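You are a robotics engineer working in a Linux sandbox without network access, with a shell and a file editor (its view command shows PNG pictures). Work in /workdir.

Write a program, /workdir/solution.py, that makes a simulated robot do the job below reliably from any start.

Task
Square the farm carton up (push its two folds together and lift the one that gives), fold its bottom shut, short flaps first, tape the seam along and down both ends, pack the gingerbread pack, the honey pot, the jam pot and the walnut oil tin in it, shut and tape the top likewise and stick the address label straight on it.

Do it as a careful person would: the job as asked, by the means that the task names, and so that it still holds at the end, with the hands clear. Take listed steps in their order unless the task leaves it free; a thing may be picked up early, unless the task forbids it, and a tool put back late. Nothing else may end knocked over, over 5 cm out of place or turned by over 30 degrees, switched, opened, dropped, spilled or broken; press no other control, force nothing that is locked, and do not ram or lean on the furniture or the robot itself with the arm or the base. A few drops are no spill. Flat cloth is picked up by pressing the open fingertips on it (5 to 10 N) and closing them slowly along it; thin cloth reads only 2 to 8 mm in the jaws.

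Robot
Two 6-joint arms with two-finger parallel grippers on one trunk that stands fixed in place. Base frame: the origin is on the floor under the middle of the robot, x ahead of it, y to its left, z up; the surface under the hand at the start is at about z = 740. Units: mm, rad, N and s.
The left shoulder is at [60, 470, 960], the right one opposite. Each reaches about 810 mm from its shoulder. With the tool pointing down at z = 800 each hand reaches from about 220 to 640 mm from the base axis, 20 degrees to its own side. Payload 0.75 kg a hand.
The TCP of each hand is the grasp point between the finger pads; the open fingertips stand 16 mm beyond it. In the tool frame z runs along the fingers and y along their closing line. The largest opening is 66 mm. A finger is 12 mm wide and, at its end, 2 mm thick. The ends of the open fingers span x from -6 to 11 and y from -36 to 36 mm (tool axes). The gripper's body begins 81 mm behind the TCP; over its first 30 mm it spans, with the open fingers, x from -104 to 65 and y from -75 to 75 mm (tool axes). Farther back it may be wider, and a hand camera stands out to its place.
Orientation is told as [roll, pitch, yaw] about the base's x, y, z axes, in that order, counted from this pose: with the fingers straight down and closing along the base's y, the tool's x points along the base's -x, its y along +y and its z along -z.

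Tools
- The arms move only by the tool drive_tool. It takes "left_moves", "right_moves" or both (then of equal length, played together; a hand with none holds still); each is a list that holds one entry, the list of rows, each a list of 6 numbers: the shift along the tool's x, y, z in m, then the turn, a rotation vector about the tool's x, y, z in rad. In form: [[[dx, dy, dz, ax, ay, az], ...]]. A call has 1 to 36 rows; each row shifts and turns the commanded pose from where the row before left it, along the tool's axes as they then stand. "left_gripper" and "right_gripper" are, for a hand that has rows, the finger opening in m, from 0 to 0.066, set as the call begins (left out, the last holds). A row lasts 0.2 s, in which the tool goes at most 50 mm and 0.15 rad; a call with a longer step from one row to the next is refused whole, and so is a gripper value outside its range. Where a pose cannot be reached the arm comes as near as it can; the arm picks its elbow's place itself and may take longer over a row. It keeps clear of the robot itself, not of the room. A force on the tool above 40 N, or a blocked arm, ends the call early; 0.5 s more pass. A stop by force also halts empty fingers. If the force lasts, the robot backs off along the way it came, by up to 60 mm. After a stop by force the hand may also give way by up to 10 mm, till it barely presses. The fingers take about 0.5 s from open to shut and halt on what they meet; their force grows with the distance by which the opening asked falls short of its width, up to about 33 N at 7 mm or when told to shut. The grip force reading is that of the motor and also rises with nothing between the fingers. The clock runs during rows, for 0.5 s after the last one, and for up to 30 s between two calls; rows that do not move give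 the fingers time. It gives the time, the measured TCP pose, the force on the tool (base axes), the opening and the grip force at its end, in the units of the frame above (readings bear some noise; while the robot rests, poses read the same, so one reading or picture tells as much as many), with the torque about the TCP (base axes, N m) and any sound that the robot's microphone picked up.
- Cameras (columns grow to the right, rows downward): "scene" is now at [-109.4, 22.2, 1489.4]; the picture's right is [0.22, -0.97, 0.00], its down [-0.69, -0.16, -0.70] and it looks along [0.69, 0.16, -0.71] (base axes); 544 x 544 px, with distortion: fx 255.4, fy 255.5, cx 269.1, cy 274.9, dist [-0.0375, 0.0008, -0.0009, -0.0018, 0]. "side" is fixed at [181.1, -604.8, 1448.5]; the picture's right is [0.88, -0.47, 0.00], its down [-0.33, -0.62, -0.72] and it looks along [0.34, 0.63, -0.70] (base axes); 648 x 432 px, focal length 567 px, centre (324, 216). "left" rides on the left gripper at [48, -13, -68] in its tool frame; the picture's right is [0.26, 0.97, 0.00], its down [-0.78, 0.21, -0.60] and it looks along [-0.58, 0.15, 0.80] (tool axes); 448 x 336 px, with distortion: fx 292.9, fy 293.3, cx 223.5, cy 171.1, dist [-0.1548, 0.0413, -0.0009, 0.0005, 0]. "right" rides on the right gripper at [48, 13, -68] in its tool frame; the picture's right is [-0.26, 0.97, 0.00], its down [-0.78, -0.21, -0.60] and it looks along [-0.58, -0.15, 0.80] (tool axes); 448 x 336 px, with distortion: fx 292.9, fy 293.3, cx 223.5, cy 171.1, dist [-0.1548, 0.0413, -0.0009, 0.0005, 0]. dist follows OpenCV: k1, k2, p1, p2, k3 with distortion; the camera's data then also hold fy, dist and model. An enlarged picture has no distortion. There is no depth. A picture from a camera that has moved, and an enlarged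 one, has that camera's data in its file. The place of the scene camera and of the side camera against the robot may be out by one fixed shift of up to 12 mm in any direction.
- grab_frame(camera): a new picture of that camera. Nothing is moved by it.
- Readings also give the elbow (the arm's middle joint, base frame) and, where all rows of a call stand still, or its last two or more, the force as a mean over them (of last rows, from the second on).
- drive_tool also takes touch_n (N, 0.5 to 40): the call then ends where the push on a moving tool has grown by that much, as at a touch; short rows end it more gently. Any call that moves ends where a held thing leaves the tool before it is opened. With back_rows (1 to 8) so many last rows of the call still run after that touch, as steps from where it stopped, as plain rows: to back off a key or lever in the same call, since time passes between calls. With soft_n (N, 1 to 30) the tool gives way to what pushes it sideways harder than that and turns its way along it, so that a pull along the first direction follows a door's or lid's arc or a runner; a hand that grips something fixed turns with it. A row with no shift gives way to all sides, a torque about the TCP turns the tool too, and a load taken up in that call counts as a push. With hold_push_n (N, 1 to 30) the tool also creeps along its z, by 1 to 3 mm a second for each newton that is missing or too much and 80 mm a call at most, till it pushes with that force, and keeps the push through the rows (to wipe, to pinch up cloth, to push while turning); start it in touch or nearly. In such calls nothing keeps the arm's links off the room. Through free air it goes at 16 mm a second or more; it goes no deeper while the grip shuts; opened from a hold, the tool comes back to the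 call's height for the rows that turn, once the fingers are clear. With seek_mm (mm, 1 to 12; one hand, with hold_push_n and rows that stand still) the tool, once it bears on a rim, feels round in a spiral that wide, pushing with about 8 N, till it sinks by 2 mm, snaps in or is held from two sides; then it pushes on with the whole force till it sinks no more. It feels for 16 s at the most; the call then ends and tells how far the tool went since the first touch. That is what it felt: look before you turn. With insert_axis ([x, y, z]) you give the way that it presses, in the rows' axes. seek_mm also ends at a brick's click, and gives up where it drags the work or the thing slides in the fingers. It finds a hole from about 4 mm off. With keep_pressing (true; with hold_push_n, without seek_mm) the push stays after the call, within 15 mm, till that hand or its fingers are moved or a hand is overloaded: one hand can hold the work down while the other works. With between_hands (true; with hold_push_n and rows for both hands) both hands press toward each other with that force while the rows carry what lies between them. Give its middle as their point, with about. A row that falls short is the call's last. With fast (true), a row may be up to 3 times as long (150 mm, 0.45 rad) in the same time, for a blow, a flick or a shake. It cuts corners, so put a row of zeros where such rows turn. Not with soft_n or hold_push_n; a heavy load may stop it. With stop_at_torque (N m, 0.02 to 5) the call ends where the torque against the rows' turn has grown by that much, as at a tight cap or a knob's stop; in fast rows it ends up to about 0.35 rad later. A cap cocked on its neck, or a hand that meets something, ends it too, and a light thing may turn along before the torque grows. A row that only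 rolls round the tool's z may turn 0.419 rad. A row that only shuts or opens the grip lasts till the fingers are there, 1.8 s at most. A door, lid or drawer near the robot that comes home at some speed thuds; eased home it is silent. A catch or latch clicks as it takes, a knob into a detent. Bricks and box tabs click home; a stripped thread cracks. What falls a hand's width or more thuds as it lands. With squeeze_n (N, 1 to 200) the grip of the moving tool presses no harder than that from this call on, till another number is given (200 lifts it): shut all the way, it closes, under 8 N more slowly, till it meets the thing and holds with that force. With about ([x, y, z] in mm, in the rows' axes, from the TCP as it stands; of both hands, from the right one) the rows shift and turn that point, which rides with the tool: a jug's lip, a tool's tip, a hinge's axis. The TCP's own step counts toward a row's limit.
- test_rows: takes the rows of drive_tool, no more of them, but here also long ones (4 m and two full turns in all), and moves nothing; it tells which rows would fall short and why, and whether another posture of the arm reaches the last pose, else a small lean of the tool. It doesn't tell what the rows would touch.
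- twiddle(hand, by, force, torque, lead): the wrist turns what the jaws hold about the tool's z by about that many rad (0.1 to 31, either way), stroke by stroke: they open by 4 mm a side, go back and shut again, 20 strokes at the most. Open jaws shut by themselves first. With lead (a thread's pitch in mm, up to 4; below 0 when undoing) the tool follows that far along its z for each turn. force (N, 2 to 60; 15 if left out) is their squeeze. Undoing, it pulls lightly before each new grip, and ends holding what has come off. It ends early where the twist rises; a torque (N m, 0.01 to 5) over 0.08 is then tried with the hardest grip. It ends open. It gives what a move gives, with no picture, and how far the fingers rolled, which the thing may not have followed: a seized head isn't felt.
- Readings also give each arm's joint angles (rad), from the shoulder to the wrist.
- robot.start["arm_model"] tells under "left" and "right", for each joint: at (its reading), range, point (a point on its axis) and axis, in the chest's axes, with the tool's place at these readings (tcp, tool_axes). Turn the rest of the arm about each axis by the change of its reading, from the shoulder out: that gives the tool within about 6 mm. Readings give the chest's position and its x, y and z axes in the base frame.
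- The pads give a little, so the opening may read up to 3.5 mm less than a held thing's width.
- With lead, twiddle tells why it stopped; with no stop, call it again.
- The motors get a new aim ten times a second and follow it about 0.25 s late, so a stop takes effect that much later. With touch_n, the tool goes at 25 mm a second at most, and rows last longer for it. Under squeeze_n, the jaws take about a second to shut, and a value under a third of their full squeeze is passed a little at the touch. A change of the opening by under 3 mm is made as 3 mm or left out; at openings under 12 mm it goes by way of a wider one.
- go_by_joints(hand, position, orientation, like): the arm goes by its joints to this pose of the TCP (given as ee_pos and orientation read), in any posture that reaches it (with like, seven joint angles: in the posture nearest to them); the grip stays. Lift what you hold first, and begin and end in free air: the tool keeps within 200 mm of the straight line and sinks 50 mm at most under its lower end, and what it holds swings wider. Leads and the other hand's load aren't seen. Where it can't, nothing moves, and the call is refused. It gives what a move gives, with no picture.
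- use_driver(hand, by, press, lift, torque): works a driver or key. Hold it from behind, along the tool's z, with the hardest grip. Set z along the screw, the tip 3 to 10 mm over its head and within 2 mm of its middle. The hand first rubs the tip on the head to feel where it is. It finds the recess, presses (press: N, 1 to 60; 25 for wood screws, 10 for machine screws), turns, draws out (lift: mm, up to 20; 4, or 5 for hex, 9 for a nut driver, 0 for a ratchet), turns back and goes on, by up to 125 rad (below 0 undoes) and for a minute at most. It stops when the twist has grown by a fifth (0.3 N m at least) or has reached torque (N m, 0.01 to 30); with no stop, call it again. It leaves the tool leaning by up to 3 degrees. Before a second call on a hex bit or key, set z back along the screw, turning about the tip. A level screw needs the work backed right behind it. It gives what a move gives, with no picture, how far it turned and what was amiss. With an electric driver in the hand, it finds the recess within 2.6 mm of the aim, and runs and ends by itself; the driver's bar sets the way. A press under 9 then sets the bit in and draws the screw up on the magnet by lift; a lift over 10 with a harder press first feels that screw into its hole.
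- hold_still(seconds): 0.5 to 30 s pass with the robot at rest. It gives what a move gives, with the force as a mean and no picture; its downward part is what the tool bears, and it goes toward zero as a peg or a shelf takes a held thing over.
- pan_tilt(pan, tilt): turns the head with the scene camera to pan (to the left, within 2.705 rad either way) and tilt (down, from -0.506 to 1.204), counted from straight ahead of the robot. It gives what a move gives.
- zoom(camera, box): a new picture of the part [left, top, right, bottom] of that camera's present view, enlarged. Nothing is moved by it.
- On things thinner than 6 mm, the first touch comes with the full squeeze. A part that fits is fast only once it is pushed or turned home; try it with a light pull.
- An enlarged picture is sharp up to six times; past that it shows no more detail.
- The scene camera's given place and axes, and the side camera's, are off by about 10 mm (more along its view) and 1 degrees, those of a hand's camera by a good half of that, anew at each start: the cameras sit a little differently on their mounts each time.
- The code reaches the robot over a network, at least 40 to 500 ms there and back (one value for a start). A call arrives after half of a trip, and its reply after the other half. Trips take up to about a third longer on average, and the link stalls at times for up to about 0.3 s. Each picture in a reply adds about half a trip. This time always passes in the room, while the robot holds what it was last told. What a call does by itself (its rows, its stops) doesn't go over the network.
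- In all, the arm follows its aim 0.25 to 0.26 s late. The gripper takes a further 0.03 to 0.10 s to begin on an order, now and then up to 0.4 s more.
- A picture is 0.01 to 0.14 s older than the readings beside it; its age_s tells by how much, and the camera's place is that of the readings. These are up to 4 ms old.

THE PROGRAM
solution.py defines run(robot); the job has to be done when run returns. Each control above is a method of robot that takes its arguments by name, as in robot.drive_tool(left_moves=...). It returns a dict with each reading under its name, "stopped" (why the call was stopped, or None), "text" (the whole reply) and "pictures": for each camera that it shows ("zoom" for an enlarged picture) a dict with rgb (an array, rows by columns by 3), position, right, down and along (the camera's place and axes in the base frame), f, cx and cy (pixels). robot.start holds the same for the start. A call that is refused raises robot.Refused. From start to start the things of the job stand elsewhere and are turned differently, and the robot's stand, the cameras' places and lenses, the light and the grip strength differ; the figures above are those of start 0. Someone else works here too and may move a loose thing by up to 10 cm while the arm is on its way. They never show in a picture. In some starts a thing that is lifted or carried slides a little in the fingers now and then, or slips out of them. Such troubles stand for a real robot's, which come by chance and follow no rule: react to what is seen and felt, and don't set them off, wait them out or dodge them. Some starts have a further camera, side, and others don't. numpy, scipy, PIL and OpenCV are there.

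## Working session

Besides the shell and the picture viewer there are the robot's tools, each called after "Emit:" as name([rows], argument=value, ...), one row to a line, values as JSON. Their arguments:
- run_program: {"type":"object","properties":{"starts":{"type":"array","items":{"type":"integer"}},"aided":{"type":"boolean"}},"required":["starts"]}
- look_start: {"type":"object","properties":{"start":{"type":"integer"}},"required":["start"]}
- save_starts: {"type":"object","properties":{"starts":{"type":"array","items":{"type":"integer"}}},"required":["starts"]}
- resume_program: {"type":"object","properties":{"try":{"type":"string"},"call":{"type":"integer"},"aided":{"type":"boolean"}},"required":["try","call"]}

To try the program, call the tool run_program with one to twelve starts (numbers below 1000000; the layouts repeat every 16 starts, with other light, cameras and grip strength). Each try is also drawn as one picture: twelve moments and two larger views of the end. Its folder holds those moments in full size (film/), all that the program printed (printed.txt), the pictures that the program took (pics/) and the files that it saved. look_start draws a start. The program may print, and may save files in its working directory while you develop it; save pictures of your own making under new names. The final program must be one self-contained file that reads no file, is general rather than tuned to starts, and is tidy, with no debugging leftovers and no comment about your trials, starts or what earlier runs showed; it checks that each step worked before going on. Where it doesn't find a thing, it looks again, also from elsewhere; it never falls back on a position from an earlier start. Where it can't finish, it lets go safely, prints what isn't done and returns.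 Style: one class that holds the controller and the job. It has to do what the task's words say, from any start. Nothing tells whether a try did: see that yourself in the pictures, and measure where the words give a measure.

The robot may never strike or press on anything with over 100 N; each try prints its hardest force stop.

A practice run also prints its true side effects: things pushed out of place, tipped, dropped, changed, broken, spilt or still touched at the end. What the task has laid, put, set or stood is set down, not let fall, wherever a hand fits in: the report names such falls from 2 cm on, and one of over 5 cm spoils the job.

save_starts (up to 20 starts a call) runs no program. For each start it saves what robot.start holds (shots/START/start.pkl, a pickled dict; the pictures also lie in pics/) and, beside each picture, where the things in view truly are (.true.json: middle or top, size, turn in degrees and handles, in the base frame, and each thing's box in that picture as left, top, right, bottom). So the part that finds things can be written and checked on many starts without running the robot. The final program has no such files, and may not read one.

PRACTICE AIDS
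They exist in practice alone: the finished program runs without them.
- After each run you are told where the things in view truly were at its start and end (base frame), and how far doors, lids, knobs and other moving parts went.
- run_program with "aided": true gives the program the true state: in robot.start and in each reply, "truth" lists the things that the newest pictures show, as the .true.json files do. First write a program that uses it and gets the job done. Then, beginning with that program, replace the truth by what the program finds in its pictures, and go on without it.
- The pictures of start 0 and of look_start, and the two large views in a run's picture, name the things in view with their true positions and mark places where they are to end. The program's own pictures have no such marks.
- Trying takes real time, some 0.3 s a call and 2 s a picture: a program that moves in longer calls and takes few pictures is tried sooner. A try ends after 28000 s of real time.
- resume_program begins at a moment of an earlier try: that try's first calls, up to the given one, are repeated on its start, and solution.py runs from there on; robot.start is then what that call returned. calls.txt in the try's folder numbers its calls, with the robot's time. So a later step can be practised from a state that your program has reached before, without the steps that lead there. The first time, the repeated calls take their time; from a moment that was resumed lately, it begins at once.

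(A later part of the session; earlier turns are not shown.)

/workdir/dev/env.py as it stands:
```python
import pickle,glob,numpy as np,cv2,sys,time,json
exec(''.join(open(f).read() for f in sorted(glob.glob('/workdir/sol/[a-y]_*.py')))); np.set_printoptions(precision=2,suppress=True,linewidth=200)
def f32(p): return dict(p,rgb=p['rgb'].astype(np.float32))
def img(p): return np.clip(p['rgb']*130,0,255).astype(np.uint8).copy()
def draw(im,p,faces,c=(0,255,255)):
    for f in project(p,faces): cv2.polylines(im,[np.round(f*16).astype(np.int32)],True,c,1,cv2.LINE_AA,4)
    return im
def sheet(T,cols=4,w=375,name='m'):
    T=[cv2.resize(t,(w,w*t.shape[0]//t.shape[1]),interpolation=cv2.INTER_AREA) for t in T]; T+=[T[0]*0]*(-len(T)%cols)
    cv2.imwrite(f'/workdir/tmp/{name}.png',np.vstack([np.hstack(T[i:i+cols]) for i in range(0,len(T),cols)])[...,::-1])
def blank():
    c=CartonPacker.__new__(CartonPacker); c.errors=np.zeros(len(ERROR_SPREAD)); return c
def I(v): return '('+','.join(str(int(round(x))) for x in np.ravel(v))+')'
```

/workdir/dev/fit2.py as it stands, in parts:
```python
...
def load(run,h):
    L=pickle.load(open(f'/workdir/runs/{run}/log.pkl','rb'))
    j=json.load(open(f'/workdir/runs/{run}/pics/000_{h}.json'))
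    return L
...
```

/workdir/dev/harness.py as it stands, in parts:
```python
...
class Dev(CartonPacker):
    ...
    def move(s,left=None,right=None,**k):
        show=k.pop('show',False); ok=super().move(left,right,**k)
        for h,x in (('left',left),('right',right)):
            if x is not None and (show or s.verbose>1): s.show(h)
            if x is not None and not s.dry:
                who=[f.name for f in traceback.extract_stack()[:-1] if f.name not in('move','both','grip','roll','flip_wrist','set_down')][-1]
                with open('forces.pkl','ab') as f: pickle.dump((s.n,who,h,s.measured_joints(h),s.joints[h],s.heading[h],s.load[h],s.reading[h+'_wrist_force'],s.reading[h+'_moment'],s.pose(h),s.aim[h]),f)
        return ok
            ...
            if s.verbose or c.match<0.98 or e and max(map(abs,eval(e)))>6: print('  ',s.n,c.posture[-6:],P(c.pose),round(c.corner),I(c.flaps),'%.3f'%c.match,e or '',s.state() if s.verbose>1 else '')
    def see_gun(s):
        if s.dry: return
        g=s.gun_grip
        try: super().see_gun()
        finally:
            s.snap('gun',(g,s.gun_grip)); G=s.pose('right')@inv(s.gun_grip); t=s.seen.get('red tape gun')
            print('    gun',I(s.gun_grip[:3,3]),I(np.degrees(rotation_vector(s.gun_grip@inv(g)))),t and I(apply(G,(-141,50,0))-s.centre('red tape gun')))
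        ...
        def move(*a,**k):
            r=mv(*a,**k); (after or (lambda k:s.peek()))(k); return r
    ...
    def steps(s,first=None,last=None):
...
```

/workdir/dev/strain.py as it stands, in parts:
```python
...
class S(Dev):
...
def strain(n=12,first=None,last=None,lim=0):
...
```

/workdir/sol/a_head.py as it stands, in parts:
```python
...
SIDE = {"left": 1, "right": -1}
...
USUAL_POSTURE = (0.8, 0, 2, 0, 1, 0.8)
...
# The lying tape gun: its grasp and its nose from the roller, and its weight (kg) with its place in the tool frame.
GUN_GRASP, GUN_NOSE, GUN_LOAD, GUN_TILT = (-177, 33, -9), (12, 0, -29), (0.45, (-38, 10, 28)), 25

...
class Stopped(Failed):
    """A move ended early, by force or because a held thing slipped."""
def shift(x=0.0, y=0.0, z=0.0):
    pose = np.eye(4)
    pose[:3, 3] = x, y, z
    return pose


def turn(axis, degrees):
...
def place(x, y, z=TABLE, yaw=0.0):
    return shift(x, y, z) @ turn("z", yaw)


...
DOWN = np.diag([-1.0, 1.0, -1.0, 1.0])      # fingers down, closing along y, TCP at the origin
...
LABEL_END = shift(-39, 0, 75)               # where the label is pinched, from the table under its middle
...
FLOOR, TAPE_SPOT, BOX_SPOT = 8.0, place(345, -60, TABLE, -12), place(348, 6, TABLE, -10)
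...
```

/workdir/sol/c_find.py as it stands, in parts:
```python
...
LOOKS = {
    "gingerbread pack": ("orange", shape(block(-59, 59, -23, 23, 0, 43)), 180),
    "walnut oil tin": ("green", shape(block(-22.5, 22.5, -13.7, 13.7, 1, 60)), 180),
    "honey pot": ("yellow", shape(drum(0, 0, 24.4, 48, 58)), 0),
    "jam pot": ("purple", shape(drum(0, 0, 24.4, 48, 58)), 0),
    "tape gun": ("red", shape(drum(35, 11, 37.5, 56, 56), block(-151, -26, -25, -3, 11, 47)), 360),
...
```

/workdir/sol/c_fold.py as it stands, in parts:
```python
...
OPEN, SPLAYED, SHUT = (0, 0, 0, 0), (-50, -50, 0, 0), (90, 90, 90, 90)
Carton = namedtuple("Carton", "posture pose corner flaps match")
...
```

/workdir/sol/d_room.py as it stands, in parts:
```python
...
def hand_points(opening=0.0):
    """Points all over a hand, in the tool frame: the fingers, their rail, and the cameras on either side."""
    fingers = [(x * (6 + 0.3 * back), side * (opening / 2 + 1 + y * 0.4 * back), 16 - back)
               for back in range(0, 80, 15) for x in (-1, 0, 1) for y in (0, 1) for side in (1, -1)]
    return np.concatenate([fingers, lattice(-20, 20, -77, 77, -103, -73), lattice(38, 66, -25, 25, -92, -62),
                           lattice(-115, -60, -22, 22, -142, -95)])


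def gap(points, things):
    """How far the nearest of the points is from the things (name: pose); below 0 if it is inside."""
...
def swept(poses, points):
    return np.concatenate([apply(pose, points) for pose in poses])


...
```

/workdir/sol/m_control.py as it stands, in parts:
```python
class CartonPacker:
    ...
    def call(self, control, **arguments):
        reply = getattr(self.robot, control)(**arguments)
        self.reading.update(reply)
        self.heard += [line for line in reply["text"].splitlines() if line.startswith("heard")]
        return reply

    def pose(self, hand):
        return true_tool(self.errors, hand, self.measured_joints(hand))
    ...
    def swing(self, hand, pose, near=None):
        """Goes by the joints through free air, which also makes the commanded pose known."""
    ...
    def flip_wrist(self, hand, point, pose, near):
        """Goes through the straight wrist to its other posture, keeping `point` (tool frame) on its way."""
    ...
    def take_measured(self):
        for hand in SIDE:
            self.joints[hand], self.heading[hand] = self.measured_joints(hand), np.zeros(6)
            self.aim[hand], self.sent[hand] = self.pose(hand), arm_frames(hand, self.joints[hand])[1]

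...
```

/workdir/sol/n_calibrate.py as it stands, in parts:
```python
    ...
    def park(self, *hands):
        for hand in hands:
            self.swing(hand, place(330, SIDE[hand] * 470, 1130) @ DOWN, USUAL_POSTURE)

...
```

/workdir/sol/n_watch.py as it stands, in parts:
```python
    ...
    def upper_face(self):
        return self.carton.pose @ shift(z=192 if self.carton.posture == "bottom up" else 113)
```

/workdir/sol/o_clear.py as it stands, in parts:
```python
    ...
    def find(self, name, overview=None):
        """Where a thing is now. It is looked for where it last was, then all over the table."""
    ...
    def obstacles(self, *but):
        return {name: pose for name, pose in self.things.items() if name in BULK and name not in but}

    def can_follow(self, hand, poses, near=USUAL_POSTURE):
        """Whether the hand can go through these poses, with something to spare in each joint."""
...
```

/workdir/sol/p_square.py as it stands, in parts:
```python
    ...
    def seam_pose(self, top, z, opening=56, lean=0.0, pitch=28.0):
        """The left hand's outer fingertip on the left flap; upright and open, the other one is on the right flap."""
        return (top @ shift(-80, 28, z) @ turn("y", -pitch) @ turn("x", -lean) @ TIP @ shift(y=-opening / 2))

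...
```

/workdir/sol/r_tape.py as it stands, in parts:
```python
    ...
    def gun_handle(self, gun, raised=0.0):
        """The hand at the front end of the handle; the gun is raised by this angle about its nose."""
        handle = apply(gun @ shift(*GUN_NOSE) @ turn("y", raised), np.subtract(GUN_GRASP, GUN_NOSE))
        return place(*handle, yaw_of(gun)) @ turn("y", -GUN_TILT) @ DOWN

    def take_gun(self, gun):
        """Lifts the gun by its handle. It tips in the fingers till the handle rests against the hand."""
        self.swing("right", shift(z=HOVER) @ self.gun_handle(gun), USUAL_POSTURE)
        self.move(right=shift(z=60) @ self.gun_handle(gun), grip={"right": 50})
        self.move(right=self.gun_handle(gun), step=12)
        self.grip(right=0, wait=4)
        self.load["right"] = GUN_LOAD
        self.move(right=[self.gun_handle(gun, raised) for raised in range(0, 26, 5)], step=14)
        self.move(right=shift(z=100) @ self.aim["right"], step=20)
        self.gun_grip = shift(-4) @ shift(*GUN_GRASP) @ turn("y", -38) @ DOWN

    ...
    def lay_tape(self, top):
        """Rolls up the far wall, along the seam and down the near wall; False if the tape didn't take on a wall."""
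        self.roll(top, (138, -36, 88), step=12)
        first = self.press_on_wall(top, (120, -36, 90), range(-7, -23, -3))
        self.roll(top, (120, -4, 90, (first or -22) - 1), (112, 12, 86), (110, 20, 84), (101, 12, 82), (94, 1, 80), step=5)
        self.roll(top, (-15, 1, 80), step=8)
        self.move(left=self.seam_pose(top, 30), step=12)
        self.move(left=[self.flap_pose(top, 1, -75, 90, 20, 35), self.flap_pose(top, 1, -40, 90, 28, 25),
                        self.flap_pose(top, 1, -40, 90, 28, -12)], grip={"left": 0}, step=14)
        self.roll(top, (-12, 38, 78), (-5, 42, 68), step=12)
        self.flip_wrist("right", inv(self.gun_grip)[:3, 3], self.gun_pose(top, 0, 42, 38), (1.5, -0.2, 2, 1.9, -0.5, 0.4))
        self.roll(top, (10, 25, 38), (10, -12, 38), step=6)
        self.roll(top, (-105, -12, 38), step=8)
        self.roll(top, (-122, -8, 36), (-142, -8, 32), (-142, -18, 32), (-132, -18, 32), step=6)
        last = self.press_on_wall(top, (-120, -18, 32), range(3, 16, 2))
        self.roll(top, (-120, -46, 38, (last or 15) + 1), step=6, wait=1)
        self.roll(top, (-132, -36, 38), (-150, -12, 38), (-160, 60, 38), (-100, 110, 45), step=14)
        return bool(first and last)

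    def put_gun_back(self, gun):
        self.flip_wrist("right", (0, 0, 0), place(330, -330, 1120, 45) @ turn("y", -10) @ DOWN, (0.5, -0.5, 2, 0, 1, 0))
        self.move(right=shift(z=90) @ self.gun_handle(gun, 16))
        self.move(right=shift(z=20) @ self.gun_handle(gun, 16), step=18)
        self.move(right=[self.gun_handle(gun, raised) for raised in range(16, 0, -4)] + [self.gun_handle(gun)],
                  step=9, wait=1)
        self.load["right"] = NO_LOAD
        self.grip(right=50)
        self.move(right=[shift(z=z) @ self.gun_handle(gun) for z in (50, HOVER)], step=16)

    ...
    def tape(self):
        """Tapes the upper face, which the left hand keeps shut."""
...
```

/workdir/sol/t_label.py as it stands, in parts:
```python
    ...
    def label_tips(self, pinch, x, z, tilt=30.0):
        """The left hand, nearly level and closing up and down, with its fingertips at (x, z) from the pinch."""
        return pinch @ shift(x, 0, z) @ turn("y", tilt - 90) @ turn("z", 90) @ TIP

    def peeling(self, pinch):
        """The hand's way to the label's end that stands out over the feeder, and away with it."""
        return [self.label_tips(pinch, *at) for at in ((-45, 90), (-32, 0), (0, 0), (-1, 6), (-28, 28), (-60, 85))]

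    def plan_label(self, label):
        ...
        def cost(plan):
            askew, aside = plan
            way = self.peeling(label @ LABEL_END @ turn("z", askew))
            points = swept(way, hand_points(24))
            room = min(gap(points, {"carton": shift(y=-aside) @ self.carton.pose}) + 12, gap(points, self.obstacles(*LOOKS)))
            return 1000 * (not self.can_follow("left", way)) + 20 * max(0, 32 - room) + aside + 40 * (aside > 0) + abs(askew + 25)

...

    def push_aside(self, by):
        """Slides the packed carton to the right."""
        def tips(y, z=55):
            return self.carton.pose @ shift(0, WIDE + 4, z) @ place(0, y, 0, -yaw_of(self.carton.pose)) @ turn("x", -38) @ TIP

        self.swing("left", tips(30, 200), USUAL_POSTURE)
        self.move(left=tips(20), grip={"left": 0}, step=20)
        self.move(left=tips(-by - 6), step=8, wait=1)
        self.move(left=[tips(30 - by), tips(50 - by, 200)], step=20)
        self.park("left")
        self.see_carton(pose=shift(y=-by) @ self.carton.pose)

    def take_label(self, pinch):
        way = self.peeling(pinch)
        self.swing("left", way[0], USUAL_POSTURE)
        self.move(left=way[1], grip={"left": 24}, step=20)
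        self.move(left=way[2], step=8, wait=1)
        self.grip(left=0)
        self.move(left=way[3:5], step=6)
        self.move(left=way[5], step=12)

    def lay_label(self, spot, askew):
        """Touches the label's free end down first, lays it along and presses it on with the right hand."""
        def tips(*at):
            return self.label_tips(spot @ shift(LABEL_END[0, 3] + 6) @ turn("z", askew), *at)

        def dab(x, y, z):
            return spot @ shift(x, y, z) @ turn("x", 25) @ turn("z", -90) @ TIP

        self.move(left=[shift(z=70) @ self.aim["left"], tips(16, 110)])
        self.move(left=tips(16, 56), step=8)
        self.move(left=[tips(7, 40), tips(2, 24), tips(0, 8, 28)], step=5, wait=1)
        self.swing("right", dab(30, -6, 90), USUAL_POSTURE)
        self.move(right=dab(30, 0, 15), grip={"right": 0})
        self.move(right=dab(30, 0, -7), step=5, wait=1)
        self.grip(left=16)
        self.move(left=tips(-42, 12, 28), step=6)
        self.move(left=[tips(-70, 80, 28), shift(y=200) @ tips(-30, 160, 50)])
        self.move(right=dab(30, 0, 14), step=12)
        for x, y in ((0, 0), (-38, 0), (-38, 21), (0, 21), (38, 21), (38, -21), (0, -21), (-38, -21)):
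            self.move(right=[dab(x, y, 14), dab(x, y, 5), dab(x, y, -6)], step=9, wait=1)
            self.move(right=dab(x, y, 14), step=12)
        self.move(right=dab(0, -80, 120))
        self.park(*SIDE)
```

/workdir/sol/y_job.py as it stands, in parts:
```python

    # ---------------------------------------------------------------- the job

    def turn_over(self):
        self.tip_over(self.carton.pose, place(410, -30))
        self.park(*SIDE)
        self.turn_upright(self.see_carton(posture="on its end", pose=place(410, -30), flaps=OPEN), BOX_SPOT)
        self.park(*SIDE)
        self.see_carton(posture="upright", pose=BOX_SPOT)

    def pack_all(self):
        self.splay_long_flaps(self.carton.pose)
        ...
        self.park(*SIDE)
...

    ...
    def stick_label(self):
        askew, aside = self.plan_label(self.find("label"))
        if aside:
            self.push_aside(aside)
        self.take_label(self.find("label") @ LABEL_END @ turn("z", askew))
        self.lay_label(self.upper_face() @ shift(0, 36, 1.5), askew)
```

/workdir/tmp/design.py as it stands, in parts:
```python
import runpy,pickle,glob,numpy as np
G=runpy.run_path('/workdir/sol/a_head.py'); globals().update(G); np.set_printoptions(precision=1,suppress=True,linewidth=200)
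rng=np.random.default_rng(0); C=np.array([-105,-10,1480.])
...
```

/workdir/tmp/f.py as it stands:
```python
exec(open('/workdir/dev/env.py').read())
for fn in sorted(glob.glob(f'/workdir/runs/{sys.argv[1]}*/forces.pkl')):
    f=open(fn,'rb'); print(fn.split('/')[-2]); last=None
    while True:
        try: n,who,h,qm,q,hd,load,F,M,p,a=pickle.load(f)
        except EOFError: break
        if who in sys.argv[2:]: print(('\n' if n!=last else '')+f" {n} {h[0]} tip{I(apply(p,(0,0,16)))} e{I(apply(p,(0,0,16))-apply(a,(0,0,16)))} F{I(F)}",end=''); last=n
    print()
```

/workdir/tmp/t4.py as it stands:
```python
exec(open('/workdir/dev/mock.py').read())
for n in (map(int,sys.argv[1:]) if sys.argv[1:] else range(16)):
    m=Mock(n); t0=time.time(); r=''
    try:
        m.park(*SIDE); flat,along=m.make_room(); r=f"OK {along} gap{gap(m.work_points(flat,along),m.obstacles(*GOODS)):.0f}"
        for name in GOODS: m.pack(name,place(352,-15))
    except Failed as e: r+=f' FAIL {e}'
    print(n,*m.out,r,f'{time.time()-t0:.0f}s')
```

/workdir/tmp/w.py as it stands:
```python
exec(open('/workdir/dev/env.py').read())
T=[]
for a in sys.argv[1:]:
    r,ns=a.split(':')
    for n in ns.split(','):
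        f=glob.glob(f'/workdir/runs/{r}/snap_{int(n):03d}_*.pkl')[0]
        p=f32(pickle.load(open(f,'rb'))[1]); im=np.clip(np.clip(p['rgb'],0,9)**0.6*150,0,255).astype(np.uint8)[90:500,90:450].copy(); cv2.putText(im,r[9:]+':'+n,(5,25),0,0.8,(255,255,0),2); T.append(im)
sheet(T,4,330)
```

```bash
cd /workdir; python3 - <<'E'
p='sol/a_head.py'; s=open(p).read()
s=s.replace('(-177, 33, -9), (12, 0, -29), (0.45, (-38, 10, 28)), 25','(-180, 33, -8), (12, 0, -29), (0.45, (-40, 10, 30)), 10')
open(p,'w').write(s)
p='sol/r_tape.py'; s=open(p).read()
s=s.replace('range(0, 26, 5)','range(0, 36, 5)').replace('self.gun_handle(gun, 16)','self.gun_handle(gun, 31)').replace('range(16, 0, -4)','range(31, 0, -5)').replace('shift(-4) @ shift(*GUN_GRASP)','shift(-10) @ shift(*GUN_GRASP)').replace('shift(z=100) @ self.aim["right"], step=20','shift(z=90) @ self.aim["right"], step=20')
s=s.replace("(138, -36, 88)","(135, -36, 88)")
open(p,'w').write(s)
p='sol/t_label.py'; s=open(p).read()
a=s.index('    def peeling'); b=s.index('    def push_aside')
s=s[:a]+'''    def peeling(self, label, askew, tilt):
        """The hand's way to the label's end that stands out over the feeder, and away with it."""
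        return [self.label_tips(label @ LABEL_END @ turn("z", askew), *at, tilt)
                for at in ((-35, 80), (-23, 0), (0, 0), (-1, 6), (-18, 32), (-45, 85))]

    def plan_label(self, label):
        """How far askew and how steeply to pinch the label, and how far the carton has to give way for that."""
        def cost(plan):
            askew, tilt, aside = plan
            way = self.peeling(label, askew, tilt)
            points = swept(way, hand_points(24))
            room = gap(points, dict(self.obstacles(*LOOKS), carton=shift(y=-aside) @ self.carton.pose))
            return (1000 * (not self.can_follow("left", way)) + 30 * max(0, 20 - room)
                    + abs(askew + 15) + 2 * tilt + aside / 3 + 30 * (aside > 0))

        return min(itertools.product(range(-45, 6, 10), (30, 38, 46, 52), range(0, 141, 35)), key=cost)

'''+s[b:]
s=s.replace('''    def take_label(self, pinch):
        way = self.peeling(pinch)
''','''    def take_label(self, way):
''')
s=s.replace('''self.move(left=[shift(z=70) @ self.aim["left"], tips(16, 110)])''','''self.move(left=[tips(16, 100, 15), tips(16, 85)], step=20)''')
s=s.replace('''[tips(-70, 80, 28), shift(y=200) @ tips(-30, 160, 50)])''','''tips(-60, 70, 15))
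        self.swing("left", place(300, 330, 1050) @ DOWN, USUAL_POSTURE)''')
open(p,'w').write(s)
p='sol/y_job.py'; s=open(p).read()
s=s.replace("askew, aside =","askew, tilt, aside =").replace('self.take_label(self.find("label") @ LABEL_END @ turn("z", askew))','self.take_label(self.peeling(self.find("label"), askew, tilt))')
open(p,'w').write(s)
E
cat > tmp/all.py <<'E'
# dry-run the whole job on all layouts; print failures and the worst strain of the named steps
import sys; names=sys.argv[1:]; sys.argv=sys.argv[:1]
exec(open('/workdir/dev/strain.py').read())
for n in range(16):
    class Fake:
        start=pickle.load(open('/workdir/shots/12/start.pkl','rb')); number=n
        def __getattr__(s,name): return lambda **k:{'stopped':None,'text':'','pictures':{'scene':None}}
    d=S(Fake()); d.rec={}; d.stage=''; o=''
    d.park(*SIDE); d.carton=Carton('bottom up',TAPE_SPOT,90,SHUT,1); d.swing('left',d.seam_pose(d.upper_face(),-8),USUAL_POSTURE); L=pickle.load(open('/workdir/dev/lay.pkl','rb'))[n]
    try:
        with contextlib.redirect_stdout(io.StringIO()):
            d.tape(); d.carton=Carton('upright',BOX_SPOT,90,SHUT,1); o=d.plan_label(L['label']); d.stick_label()
    except Failed as e: o=f'{o} FAIL {e} {[f.name for f in traceback.extract_tb(e.__traceback__)][2:4]}'
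    print(n,o,*[f"{who} F{max(v[0] for v in r.values()):.0f} m{min(v[1] for v in r.values()):.2f} g{min(v[2] for v in r.values()):.0f}" for (st,who),r in d.rec.items() if who in names])
E
sed -i 's/    def see_gun(s):/    def tape_lies(s):\n        if s.dry: return True\n        ok=super().tape_lies(); print("    tape lies",ok); return ok\n    def press_on_wall(s,*a):\n        t=super().press_on_wall(*a); s.dry or print("    wall",t,s.reading["right_moment"][1],s.width("right"),end=""); return t\n    def see_gun(s):/' dev/harness.py
python3 tmp/all.py take_label lay_label
```

```text
0 (-15, 30, 0) take_label F23 m0.65 g162 lay_label F40 m0.33 g6
1 (-15, 30, 0) take_label F23 m0.62 g156 lay_label F40 m0.33 g6
2 (-15, 30, 0) take_label F23 m0.67 g163 lay_label F40 m0.33 g6
3 (-25, 30, 0) take_label F22 m0.68 g98 lay_label F40 m0.33 g8
4 (-25, 30, 0) take_label F23 m0.61 g143 lay_label F40 m0.33 g8
5 (-15, 30, 0) take_label F23 m0.60 g84 lay_label F40 m0.33 g6
6 (-15, 52, 0) take_label F23 m0.50 g24 lay_label F40 m0.33 g6
7 (-15, 30, 0) take_label F23 m0.65 g84 lay_label F40 m0.33 g6
8 (-15, 30, 0) take_label F23 m0.66 g153 lay_label F40 m0.33 g6
9 (-15, 30, 0) take_label F23 m0.65 g62 lay_label F40 m0.33 g6
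10 (-15, 30, 105) take_label F27 m0.45 g146 lay_label F27 m0.56 g6
11 (-15, 30, 0) FAIL the left hand can't reach [406. 219. 929.] ['lay_label', 'move'] take_label F23 m0.73 g190
12 (-15, 30, 0) take_label F23 m0.71 g124 lay_label F40 m0.33 g6
13 (-15, 30, 0) take_label F22 m0.72 g131 lay_label F40 m0.33 g6
14 (-15, 30, 70) take_label F36 m0.25 g240 lay_label F31 m0.48 g6
15 (-15, 30, 0) take_label F23 m0.65 g87 lay_label F40 m0.33 g6
```

```bash
cd /workdir; python3 - <<'E'
p='sol/t_label.py'; s=open(p).read()
s=s.replace('''self.move(left=[tips(16, 100, 15), tips(16, 85)], step=20)''','''self.flip_wrist("left", (0, 0, 16), tips(16, 105), None)''')
s=s.replace("tips(-60, 70, 15)","tips(-55, 75, 28)")
open(p,'w').write(s)
E
python3 tmp/all.py lay_label | cut -c1-150 | awk 'NR==1||NR==4||NR==7||NR==11||NR==12||NR==15||/FAIL/'; python3 tmp/t4.py 2>&1 | cut -c1-150
```

```text
0 (-15, 30, 0) lay_label F40 m0.33 g6
3 (-25, 30, 0) lay_label F40 m0.33 g8
6 (-15, 52, 0) lay_label F40 m0.33 g6
10 (-15, 30, 105) lay_label F28 m0.56 g6
11 (-15, 30, 0) lay_label F40 m0.33 g6
14 (-15, 30, 70) lay_label F31 m0.48 g6
0 hon(317,-242)>(325,-555,121) jam(633,-263)>(475,-555,-9) drag(426,-46,34) drag(400,-94,-5) OK -10 gap15 7s
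1 gin(327,157)>(300,355,45) hon(379,-433)>(300,-405,-105) drag(400,-136,5) OK -10 gap18 5s
2 hon(322,-289)>(300,-355,-107) gin(274,55)>(300,255,90) jam(443,-315)>(375,-555,-101) drag(400,-94,5) OK -10 gap25 5s
3 jam(433,-260)>(425,-355,-171) wal(292,142)>(325,380,-45) hon(238,-318)>(525,-330,131) drag(360,-81,-39) drag(360,-80,5) OK -40 gap15 7s
4 jam(251,-282)>(300,-555,-79) hon(361,-263)>(450,-555,77) drag(384,-94,0) OK -40 gap16 6s
5 hon(341,-358)>(300,-430,92) wal(268,179)>(300,230,90) jam(490,-348)>(500,-380,-120) drag(400,-108,-5) OK -10 gap13 5s
6 hon(218,-236)>(300,-505,55) jam(384,-225)>(550,-280,-70) drag(352,-66,0) OK -40 gap6 5s
7 hon(367,-349)>(450,-430,76)  FAIL the walnut oil tin can't be picked up 6s
8 hon(328,-372)>(325,-630,-177)  FAIL the walnut oil tin can't be picked up 4s
9 hon(291,-316)>(300,-555,-117) jam(568,-313)>(450,-605,-39) drag(400,-122,0) OK -10 gap15 5s
10 gin(279,168)>(325,355,180) jam(308,-415)>(450,-430,-97) drag(368,-178,0) OK -10 gap14 5s
11 gin(387,260)>(350,305,180) jam(462,-335)>(500,-330,-163) hon(315,-330)>(525,-455,-44) wal(571,112)>(450,355,135) drag(400,-80,5) OK -10 gap12 5s
12 jam(384,-382)>(550,-405,-62) hon(310,-380)>(300,-630,-90) wal(252,181)>(300,255,90) drag(392,-178,-5) OK -10 gap12 5s
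13 hon(326,-258)>(325,-530,-73) jam(480,-259)>(450,-530,-63) drag(384,-80,0) OK -40 gap14 5s
14 gin(352,246)>(350,330,0) wal(383,86)>(325,255,0) drag(400,-66,0) OK -10 gap45 4s
15 wal(287,206)>(350,255,-135) hon(379,-346)>(425,-330,-155) jam(284,-328)>(300,-555,17) drag(360,-94,5) OK -40 gap16 5s
```

```bash
cd /workdir; python3 - <<'E'
p='sol/t_label.py'; s=open(p).read()
s=s.replace("tips(0, 8, 28)","tips(0, 9, 33)").replace("tips(-42, 12, 28), step=6","[tips(-16, 12, 34), tips(-40, 28, 34)], step=6").replace("tips(-55, 75, 28)","tips(-55, 75)")
open(p,'w').write(s)
p='sol/y_job.py'; s=open(p).read()
open(p,'w').write(s)
p='sol/m_control.py'; s=open(p).read()
s=s.replace('''        reply = getattr(self.robot, control)(**arguments)
''','''        try:
            reply = getattr(self.robot, control)(**arguments)
        except self.robot.Refused as refusal:
            self.take_measured()
            raise Stopped(f"{control} was refused: {refusal}") from refusal
''')
open(p,'w').write(s)
E
grep -n "Fake" -A4 dev/dry2.py | head -20; python3 tmp/all.py lay_label | cut -c1-150 | awk 'NR==1||NR==4||NR==7||NR==11||NR==12||NR==15||/FAIL/'
dev/b 2 <<'E'
def run(robot):
    d=Dev(robot); d.verbose=0; d.steps()
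E
```

```text
6:class Fake:
7-    start=st; number=int(sys.argv[1])
8-    class Refused(Exception): pass
9-    def __getattr__(s,name):
10-        def f(**k):
--
17:    with contextlib.redirect_stdout(out): G['run'](Fake())
18-    print('dry ok')
19-except Exception as e:
20-    tb=traceback.extract_tb(e.__traceback__); print('DRY FAIL',repr(e),[f'{t.name}:{t.line[:70]}' for t in tb[1:4]])
21-if len(sys.argv)>2: print(out.getvalue())
0 (-15, 30, 0) lay_label F40 m0.33 g23
3 (-25, 30, 0) lay_label F40 m0.33 g29
6 (-15, 52, 0) lay_label F40 m0.33 g23
10 (-15, 30, 105) lay_label F28 m0.56 g23
11 (-15, 30, 0) lay_label F40 m0.33 g23
14 (-15, 30, 70) lay_label F31 m0.48 g23
dry ok
```

Emit:
run_program(starts=[2,7,11,14], aided=true)

```text
start 2: the program ran to its end; ended at 945 s after 457 calls; force stops 0; side effects: none; picture: runs/107_start2/film.png
truly, at the start (base frame, mm): farm carton middle [449.0, 17.0, 742.0], turned -93.0 degrees; gingerbread pack middle [274.0, 55.0, 761.0], turned 98.0 degrees; farm carton inside top [400.0, 20.0, 823.0], turned -93.0 degrees; honey pot middle [322.0, -289.0, 769.0], turned -107.0 degrees; jam pot middle [443.0, -315.0, 769.0], turned -101.0 degrees; walnut oil tin middle [444.0, 340.0, 774.0], turned 4.0 degrees; address label middle [554.0, 194.0, 815.0], turned -92.0 degrees; farm carton left bottom flap middle [358.0, 52.0, 748.0], turned to 0.0 degrees (shut 90.0, open 0.0); farm carton back bottom flap middle [345.0, -137.0, 751.0], turned to 0.0 degrees (shut 90.0, open 0.0); farm carton front bottom flap middle [353.0, 22.0, 742.0], turned to 0.0 degrees (shut 90.0, open 0.0); farm carton back wall middle [441.0, -142.0, 751.0], turned to 178.0 degrees (shut 90.0, open 0.0); farm carton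 left wall middle [451.0, 47.0, 748.0], turned to 2.0 degrees (shut 90.0, open 0.0); farm carton right wall middle [439.0, -173.0, 745.0], turned to 2.0 degrees (shut 90.0, open 0.0); farm carton back top flap middle [537.0, -147.0, 751.0], turned to 0.0 degrees (shut 90.0, open 0.0); farm carton right top flap middle [532.0, -177.0, 745.0], turned to -0.0 degrees (shut 90.0, open 0.0); farm carton left top flap middle [543.0, 43.0, 748.0], turned to 0.0 degrees (shut 90.0, open 0.0)
truly, at the end (base frame, mm): farm carton middle [346.0, -82.0, 797.0], turned 169.0 degrees; gingerbread pack middle [420.0, -12.0, 768.0], turned 79.0 degrees; farm carton inside top [361.0, -2.0, 748.0], turned 169.0 degrees; honey pot middle [362.0, 28.0, 772.0], turned -103.0 degrees; jam pot middle [352.0, -34.0, 772.0], turned -97.0 degrees; walnut oil tin middle [296.0, 12.0, 782.0], turned -9.0 degrees; address label middle [364.0, 33.0, 855.0], turned -104.0 degrees; red tape gun middle [516.0, -458.0, 769.0], turned -3.0 degrees
truly, parts that move: farm carton left bottom flap turns from 90 (shut) to 0 (open) degrees: 0 at the start, 0 to 116.4 on the way, 89.7 at the end; farm carton back bottom flap turns from 90 (shut) to 0 (open) degrees: 0 at the start, -10.8 to 90.3 on the way, 90 at the end; farm carton front bottom flap turns from 90 (shut) to 0 (open) degrees: 0 at the start, -9 to 90.3 on the way, 90 at the end; farm carton back wall turns from 90 (shut) to 0 (open) degrees: 178 at the start, 49.3 to 178 on the way, 92 at the end; farm carton left wall turns from 90 (shut) to 0 (open) degrees: 2 at the start, 2 to 130.7 on the way, 88 at the end; farm carton right wall turns from 90 (shut) to 0 (open) degrees: 2 at the start, 2 to 130.7 on the way, 88 at the end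; farm carton back top flap turns from 90 (shut) to 0 (open) degrees: 0 at the start, -99.9 to 90.3 on the way, 90.3 at the end; farm carton right top flap turns from 90 (shut) to 0 (open) degrees: -0 at the start, -0 to 113.6 on the way, 90 at the end
== cal 60   pry 117 134 (390,-13,5) 7.8 True (11)
== squared 143 == standing 158 == shut 221     gun (-189,33,-11) (0,4,-1) (-3,-1,1)
    wall -10 -1.1 22.7    wall 11 1.13 22.3    tape lies False
== taped 261 234:r 235:rr 236:snap 239:r 241:r 242:rr 248:r 249:r 250:snap
== over 286 == packed 358 == topshut 381     gun (-191,33,-10) (0,4,-1) (-2,0,0)
    wall -10 -1.13 22.3    wall 3 1.07 22.0    tape lies True
== taped2 417 394:r 395:rr 396:rr 401:r 402:rrr 404:r 405:r 406:snap == label 455
      ('(346,-82,797)', 169.0, 90)

start 7: the program ran to its end; ended at 860 s after 439 calls; force stops 0; side effects: none; picture: runs/107_start7/film.png
truly, at the start (base frame, mm): farm carton middle [355.0, 1.0, 742.0], turned -98.0 degrees; gingerbread pack middle [386.0, 346.0, 761.0], turned -158.0 degrees; farm carton inside top [306.0, 8.0, 823.0], turned -98.0 degrees; honey pot middle [367.0, -349.0, 769.0], turned 76.0 degrees; jam pot middle [553.0, -354.0, 769.0], turned -130.0 degrees; walnut oil tin middle [630.0, 96.0, 774.0], turned 21.0 degrees; address label middle [470.0, 186.0, 815.0], turned -92.0 degrees; farm carton back wall middle [333.0, -158.0, 751.0], turned to 178.0 degrees (shut 90.0, open 0.0); farm carton back bottom flap middle [238.0, -144.0, 751.0], turned to 0.0 degrees (shut 90.0, open 0.0); farm carton back top flap middle [429.0, -171.0, 751.0], turned to 0.0 degrees (shut 90.0, open 0.0); farm carton left wall middle [359.0, 31.0, 748.0], turned to 2.0 degrees (shut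 90.0, open 0.0); farm carton front bottom flap middle [260.0, 14.0, 742.0], turned to 0.0 degrees (shut 90.0, open 0.0); farm carton front top flap middle [450.0, -12.0, 742.0], turned to 0.0 degrees (shut 90.0, open 0.0); farm carton left bottom flap middle [268.0, 43.0, 748.0], turned to 0.0 degrees (shut 90.0, open 0.0); farm carton left top flap middle [451.0, 18.0, 748.0], turned to 0.0 degrees (shut 90.0, open 0.0); label feeder middle [503.0, 184.0, 777.0], turned -92.0 degrees
truly, at the end (base frame, mm): farm carton middle [342.0, -86.0, 797.0], turned 170.0 degrees; gingerbread pack middle [415.0, -13.0, 768.0], turned -102.0 degrees; farm carton inside top [356.0, -5.0, 748.0], turned 170.0 degrees; honey pot middle [359.0, 23.0, 772.0], turned 83.0 degrees; jam pot middle [350.0, -36.0, 772.0], turned -125.0 degrees; walnut oil tin middle [291.0, 4.0, 782.0], turned 168.0 degrees; address label middle [361.0, 29.0, 855.0], turned -104.0 degrees; red tape gun middle [441.0, -556.0, 769.0], turned 5.0 degrees
truly, parts that move: farm carton back wall turns from 90 (shut) to 0 (open) degrees: 178 at the start, 49.3 to 178 on the way, 92.2 at the end; farm carton back bottom flap turns from 90 (shut) to 0 (open) degrees: 0 at the start, -11 to 90.3 on the way, 90 at the end; farm carton back top flap turns from 90 (shut) to 0 (open) degrees: 0 at the start, -97.1 to 90.3 on the way, 90.3 at the end; farm carton left wall turns from 90 (shut) to 0 (open) degrees: 2 at the start, 2 to 130.7 on the way, 87.8 at the end; farm carton front bottom flap turns from 90 (shut) to 0 (open) degrees: 0 at the start, -8.8 to 90.3 on the way, 90 at the end; farm carton front top flap turns from 90 (shut) to 0 (open) degrees: 0 at the start, -99 to 90.3 on the way, 90.1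 at the end; farm carton left bottom flap turns from 90 (shut) to 0 (open) degrees: 0 at the start, -0.3 to 115.3 on the way, 89.7 at the end; farm carton left top flap turns from 90 (shut) to 0 (open) degrees: 0 at the start, 0 to 112 on the way, 90 at the end
== cal 60   pry 102 118 (384,-107,-5) 7.8 True (12)
== squared 127 == standing 142 == shut 205     gun (-189,33,-11) (0,4,-1) (1,-1,0)
    wall -7 -0.87 22.1    wall 3 0.9 21.8    tape lies True
== taped 240 217:r 218:r 219:rr 224:r 225:rr 226:r 227:r 228:r 229:snap
== over 265 == packed 337 == topshut 360     gun (-192,33,-6) (0,1,-1) (1,-1,-1)
    wall -7 -1.0 22.7    wall 11 1.12 23.2    tape lies True
== taped2 399 372:r 373:rr 374:rr 379:r 380:rr 386:r 387:r 388:snap == label 437
      ('(342,-86,797)', 170.0, 90)

start 11: the program ran to its end; ended at 581 s after 336 calls; force stops 0; side effects: fp carton back bottom is still touched; fp gun is still touched; picture: runs/107_start11/film.png
truly, at the start (base frame, mm): farm carton middle [311.0, 41.0, 742.0], turned -99.0 degrees; gingerbread pack middle [387.0, 260.0, 761.0], turned 153.0 degrees; farm carton inside top [262.0, 49.0, 823.0], turned -99.0 degrees; honey pot middle [315.0, -330.0, 769.0], turned -44.0 degrees; jam pot middle [462.0, -335.0, 769.0], turned -163.0 degrees; walnut oil tin middle [571.0, 112.0, 774.0], turned 166.0 degrees; address label middle [525.0, 265.0, 815.0], turned -120.0 degrees; farm carton back wall middle [287.0, -117.0, 751.0], turned to 178.0 degrees (shut 90.0, open 0.0); farm carton back top flap middle [382.0, -131.0, 751.0], turned to 0.0 degrees (shut 90.0, open 0.0); farm carton back bottom flap middle [191.0, -102.0, 751.0], turned to 0.0 degrees (shut 90.0, open 0.0); farm carton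 front top flap middle [406.0, 27.0, 742.0], turned to 0.0 degrees (shut 90.0, open 0.0); farm carton left wall middle [315.0, 71.0, 748.0], turned to 2.0 degrees (shut 90.0, open 0.0); farm carton left top flap middle [407.0, 57.0, 748.0], turned to 0.0 degrees (shut 90.0, open 0.0); farm carton front bottom flap middle [216.0, 56.0, 742.0], turned to 0.0 degrees (shut 90.0, open 0.0); farm carton left bottom flap middle [224.0, 85.0, 748.0], turned to 0.0 degrees (shut 90.0, open 0.0); leaflet middle [651.0, -180.0, 873.0], turned -87.0 degrees
truly, at the end (base frame, mm): farm carton middle [339.0, -148.0, 876.0], turned -12.0 degrees; gingerbread pack middle [329.0, 328.0, 761.0], turned -180.0 degrees; farm carton inside top [355.0, -68.0, 926.0], turned -12.0 degrees; honey pot middle [530.0, -456.0, 769.0], turned -44.0 degrees; jam pot middle [462.0, -335.0, 769.0], turned -163.0 degrees; walnut oil tin middle [455.0, 382.0, 774.0], turned -134.0 degrees; address label middle [525.0, 265.0, 815.0], turned -120.0 degrees; farm carton back bottom flap middle [368.0, -29.0, 932.0], turned to 90.3 degrees (shut 90.0, open 0.0); red tape gun middle [190.0, -39.0, 1166.0], turned -31.0 degrees; farm carton left bottom flap middle [287.0, -56.0, 928.0], turned to 90.0 degrees (shut 90.0, open 0.0); farm carton back wall middle [376.0, 11.0, 876.0], turned to 92.0 degrees (shut 90.0, open 0.0); farm carton front bottom flap middle [347.0, -108.0, 932.0], turned to 90.2 degrees (shut 90.0, open 0.0); farm carton left wall middle [248.0, -46.0, 876.0], turned to 88.0 degrees (shut 90.0, open 0.0); farm carton right bottom flap middle [427.0, -82.0, 928.0], turned to 90.0 degrees (shut 90.0, open 0.0); farm carton back top flap middle [376.0, 11.0, 780.0], turned to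 -0.2 degrees (shut 90.0, open 0.0); farm carton right wall middle [467.0, -91.0, 876.0], turned to 88.0 degrees (shut 90.0, open 0.0)
truly, parts that move: farm carton back wall turns from 90 (shut) to 0 (open) degrees: 178 at the start, 48.5 to 178 on the way, 92 at the end; farm carton back top flap turns from 90 (shut) to 0 (open) degrees: 0 at the start, -1.3 to 3 on the way, -0.2 at the end; farm carton back bottom flap turns from 90 (shut) to 0 (open) degrees: 0 at the start, -10.7 to 90.3 on the way, 90.3 at the end; farm carton front top flap turns from 90 (shut) to 0 (open) degrees: 0 at the start, -1.2 to 2.9 on the way, 2 at the end; farm carton left wall turns from 90 (shut) to 0 (open) degrees: 2 at the start, 2 to 131.5 on the way, 88 at the end; farm carton left top flap turns from 90 (shut) to 0 (open) degrees: 0 at the start, 0 to 0 on the way, 0 at the end; farm carton front bottom flap turns from 90 (shut) to 0 (open) degrees: 0 at the start, -9.6 to 90.3 on the way, 90.2 at the end; farm carton left bottom flap turns from 90 (shut) to 0 (open) degrees: 0 at the start, -0.2 to 115 on the way, 90 at the end
== cal 60   pry 142 162 (346,35,0) 7.8 False (5)
  pry 173 193 (347,26,6) 7 False (5)
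  pry 195 211 (347,28,5) 8.6 True (11)
== squared 220 == standing 235 == shut 298     gun (-172,33,-7) (-2,20,-10) (5,5,10)
    wall None -0.02 22.6    wall None 1.04 22.3FAILED taped 309:r 316:r 317:rr 322:rr 323:snap the right hand can't reach [ 188.  -71. 1175.] ['tape', 'put_gun_back', 'flip_wrist', 'move', 'move', 'plan_rows']
#333 l p(326,1,945) e(2,-3,13) r(-2,0,1) F(0,0,14) w0.0
#333 r p(158,-17,1189) e(0,-1,2) r(0,0,0) F(-1,2,-7) w22.6
     bb=90 bt=-0 bw=92 fb=90 lb=90 lw=88 rb=90 rw=88 ('(339,-148,876)', -12.0, 90)

start 14: the program ran to its end; ended at 764 s after 406 calls; force stops 0; side effects: none; picture: runs/107_start14/film.png
truly, at the start (base frame, mm): farm carton middle [473.0, -89.0, 742.0], turned -88.0 degrees; gingerbread pack middle [352.0, 246.0, 761.0], turned -10.0 degrees; farm carton inside top [424.0, -91.0, 823.0], turned -88.0 degrees; honey pot middle [360.0, -451.0, 769.0], turned -60.0 degrees; jam pot middle [452.0, -417.0, 769.0], turned -36.0 degrees; walnut oil tin middle [383.0, 86.0, 774.0], turned -2.0 degrees; address label middle [634.0, 120.0, 815.0], turned -64.0 degrees; farm carton left bottom flap middle [380.0, -63.0, 748.0], turned to 0.0 degrees (shut 90.0, open 0.0); farm carton front bottom flap middle [377.0, -93.0, 742.0], turned to 0.0 degrees (shut 90.0, open 0.0); farm carton left wall middle [472.0, -59.0, 748.0], turned to 2.0 degrees (shut 90.0, open 0.0); farm carton back bottom flap middle [384.0, -253.0, 751.0], turned to 0.0 degrees (shut 90.0, open 0.0); farm carton back wall middle [480.0, -249.0, 751.0], turned to 178.0 degrees (shut 90.0, open 0.0); farm carton left top flap middle [565.0, -55.0, 748.0], turned to 0.0 degrees (shut 90.0, open 0.0); farm carton front top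 flap middle [570.0, -85.0, 742.0], turned to 0.0 degrees (shut 90.0, open 0.0); farm carton back top flap middle [576.0, -245.0, 751.0], turned to 0.0 degrees (shut 90.0, open 0.0); label feeder middle [663.0, 134.0, 777.0], turned -64.0 degrees
truly, at the end (base frame, mm): farm carton middle [345.0, -87.0, 797.0], turned 170.0 degrees; gingerbread pack middle [417.0, -18.0, 768.0], turned 78.0 degrees; farm carton inside top [360.0, -7.0, 748.0], turned 170.0 degrees; honey pot middle [362.0, 24.0, 772.0], turned -55.0 degrees; walnut oil tin middle [295.0, 5.0, 782.0], turned -10.0 degrees; address label middle [634.0, 120.0, 815.0], turned -64.0 degrees
truly, parts that move: farm carton left bottom flap turns from 90 (shut) to 0 (open) degrees: 0 at the start, -0.5 to 115.9 on the way, 89.7 at the end; farm carton front bottom flap turns from 90 (shut) to 0 (open) degrees: 0 at the start, -9.2 to 90.3 on the way, 90 at the end; farm carton left wall turns from 90 (shut) to 0 (open) degrees: 2 at the start, 2 to 130.4 on the way, 88 at the end; farm carton back bottom flap turns from 90 (shut) to 0 (open) degrees: 0 at the start, -11.5 to 90.3 on the way, 90 at the end; farm carton back wall turns from 90 (shut) to 0 (open) degrees: 178 at the start, 49.6 to 178 on the way, 92 at the end; farm carton left top flap turns from 90 (shut) to 0 (open) degrees: 0 at the start, 0 to 113 on the way, 88.6 at the end; farm carton front top flap turns from 90 (shut) to 0 (open) degrees: 0 at the start, -99.2 to 90.3 on the way, 48.7 at the end; farm carton back top flap turns from 90 (shut) to 0 (open) degrees: 0 at the start, -99.7 to 90.3 on the way, 49.5 at the end
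== cal 60   pry 102 114 (397,1,-2) 7.8 True (15)
== squared 123 == standing 138 == shut 201     gun (-182,33,-7) (1,27,2) (-5,1,0)
    wall -7 -0.9 21.9    wall 3 0.73 21.9    tape lies True
== taped 236 213:r 214:rr 215:rr 220:snap 221:rrr 222:r 223:r 224:r 225:snap
   261 pright (353,4,-11) 89 (2,1,-3,-1) 0.997 (-7,2) 
== over 261   #324 run/steps/pack_all/pack/pick/pick STOPPED in row 4 (left hand): the held thing left the tool; the commanded pose is now the 
== packed 343 == topshut 366     gun (-181,33,-5) (0,23,0) (-1,2,1)
    wall -7 -0.8 22.1    wall 7 0.96 22.1FAILED taped2 378:r 379:r 382:snap 390:r 391:r 392:snap the carton isn't seen upright ['tape', 'see_carton', 'see_carton']
#403 l p(330,472,1132) e(0,2,2) r(0,0,0) F(2,-1,-5) w0.0
#403 r p(332,-470,1132) e(2,0,2) r(0,0,0) F(9,0,5) w49.7
      ('(345,-87,797)', 170.0, 90)
```

```bash
cd /workdir; for s in 2 7; do python3 tmp/f.py 107_start$s lay_tape press_on_wall | grep " r tip" | cut -c1-50 | head -11 | paste - - ; done; python3 tmp/w.py 107_start2:260,416 107_start7:239 107_start14:235
```

```text
 232 r tip(511,-77,1079) e(-1,-1,1) F(-7,-3,-4)	 233 r tip(509,-79,1079) e(6,-6,3) F(-7,-5,-7)
 234 r tip(509,-81,1080) e(7,-8,4) F(-7,-5,-6)	 235 r tip(451,-66,1122) e(4,-4,6) F(14,5,2)
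 236 r tip(339,-42,1130) e(-2,-2,13) F(8,5,4)	 239 r tip(311,-34,1152) e(-1,0,-2) F(7,9,0)
 240 r tip(234,-19,1110) e(-1,-1,-1) F(0,-8,-7)	 241 r tip(244,-20,1066) e(0,0,9) F(1,0,5)
 242 r tip(132,4,1065) e(0,1,8) F(4,-9,-1)	 243 r tip(92,11,1039) e(0,1,1) F(-5,10,-6)
 244 r tip(104,9,1038) e(0,0,0) F(-4,11,-6)	
 216 r tip(513,-74,1076) e(-1,-1,-1) F(-12,-5,-6)	 217 r tip(510,-78,1077) e(6,-6,0) F(-10,-6,-10)
 218 r tip(449,-63,1129) e(1,-2,13) F(12,6,6)	 219 r tip(341,-42,1130) e(-1,-2,14) F(7,6,5)
 222 r tip(314,-34,1154) e(-1,0,0) F(8,9,1)	 223 r tip(235,-20,1109) e(-1,0,-2) F(0,-9,-7)
 224 r tip(248,-21,1066) e(2,0,9) F(1,2,6)	 225 r tip(134,2,1063) e(1,1,6) F(3,-9,0)
 226 r tip(92,10,1037) e(0,1,-1) F(-5,10,-5)	 227 r tip(98,8,1037) e(-7,2,-1) F(-8,12,-6)
 228 r tip(110,5,1024) e(-8,2,1) F(-10,10,-5)	
```

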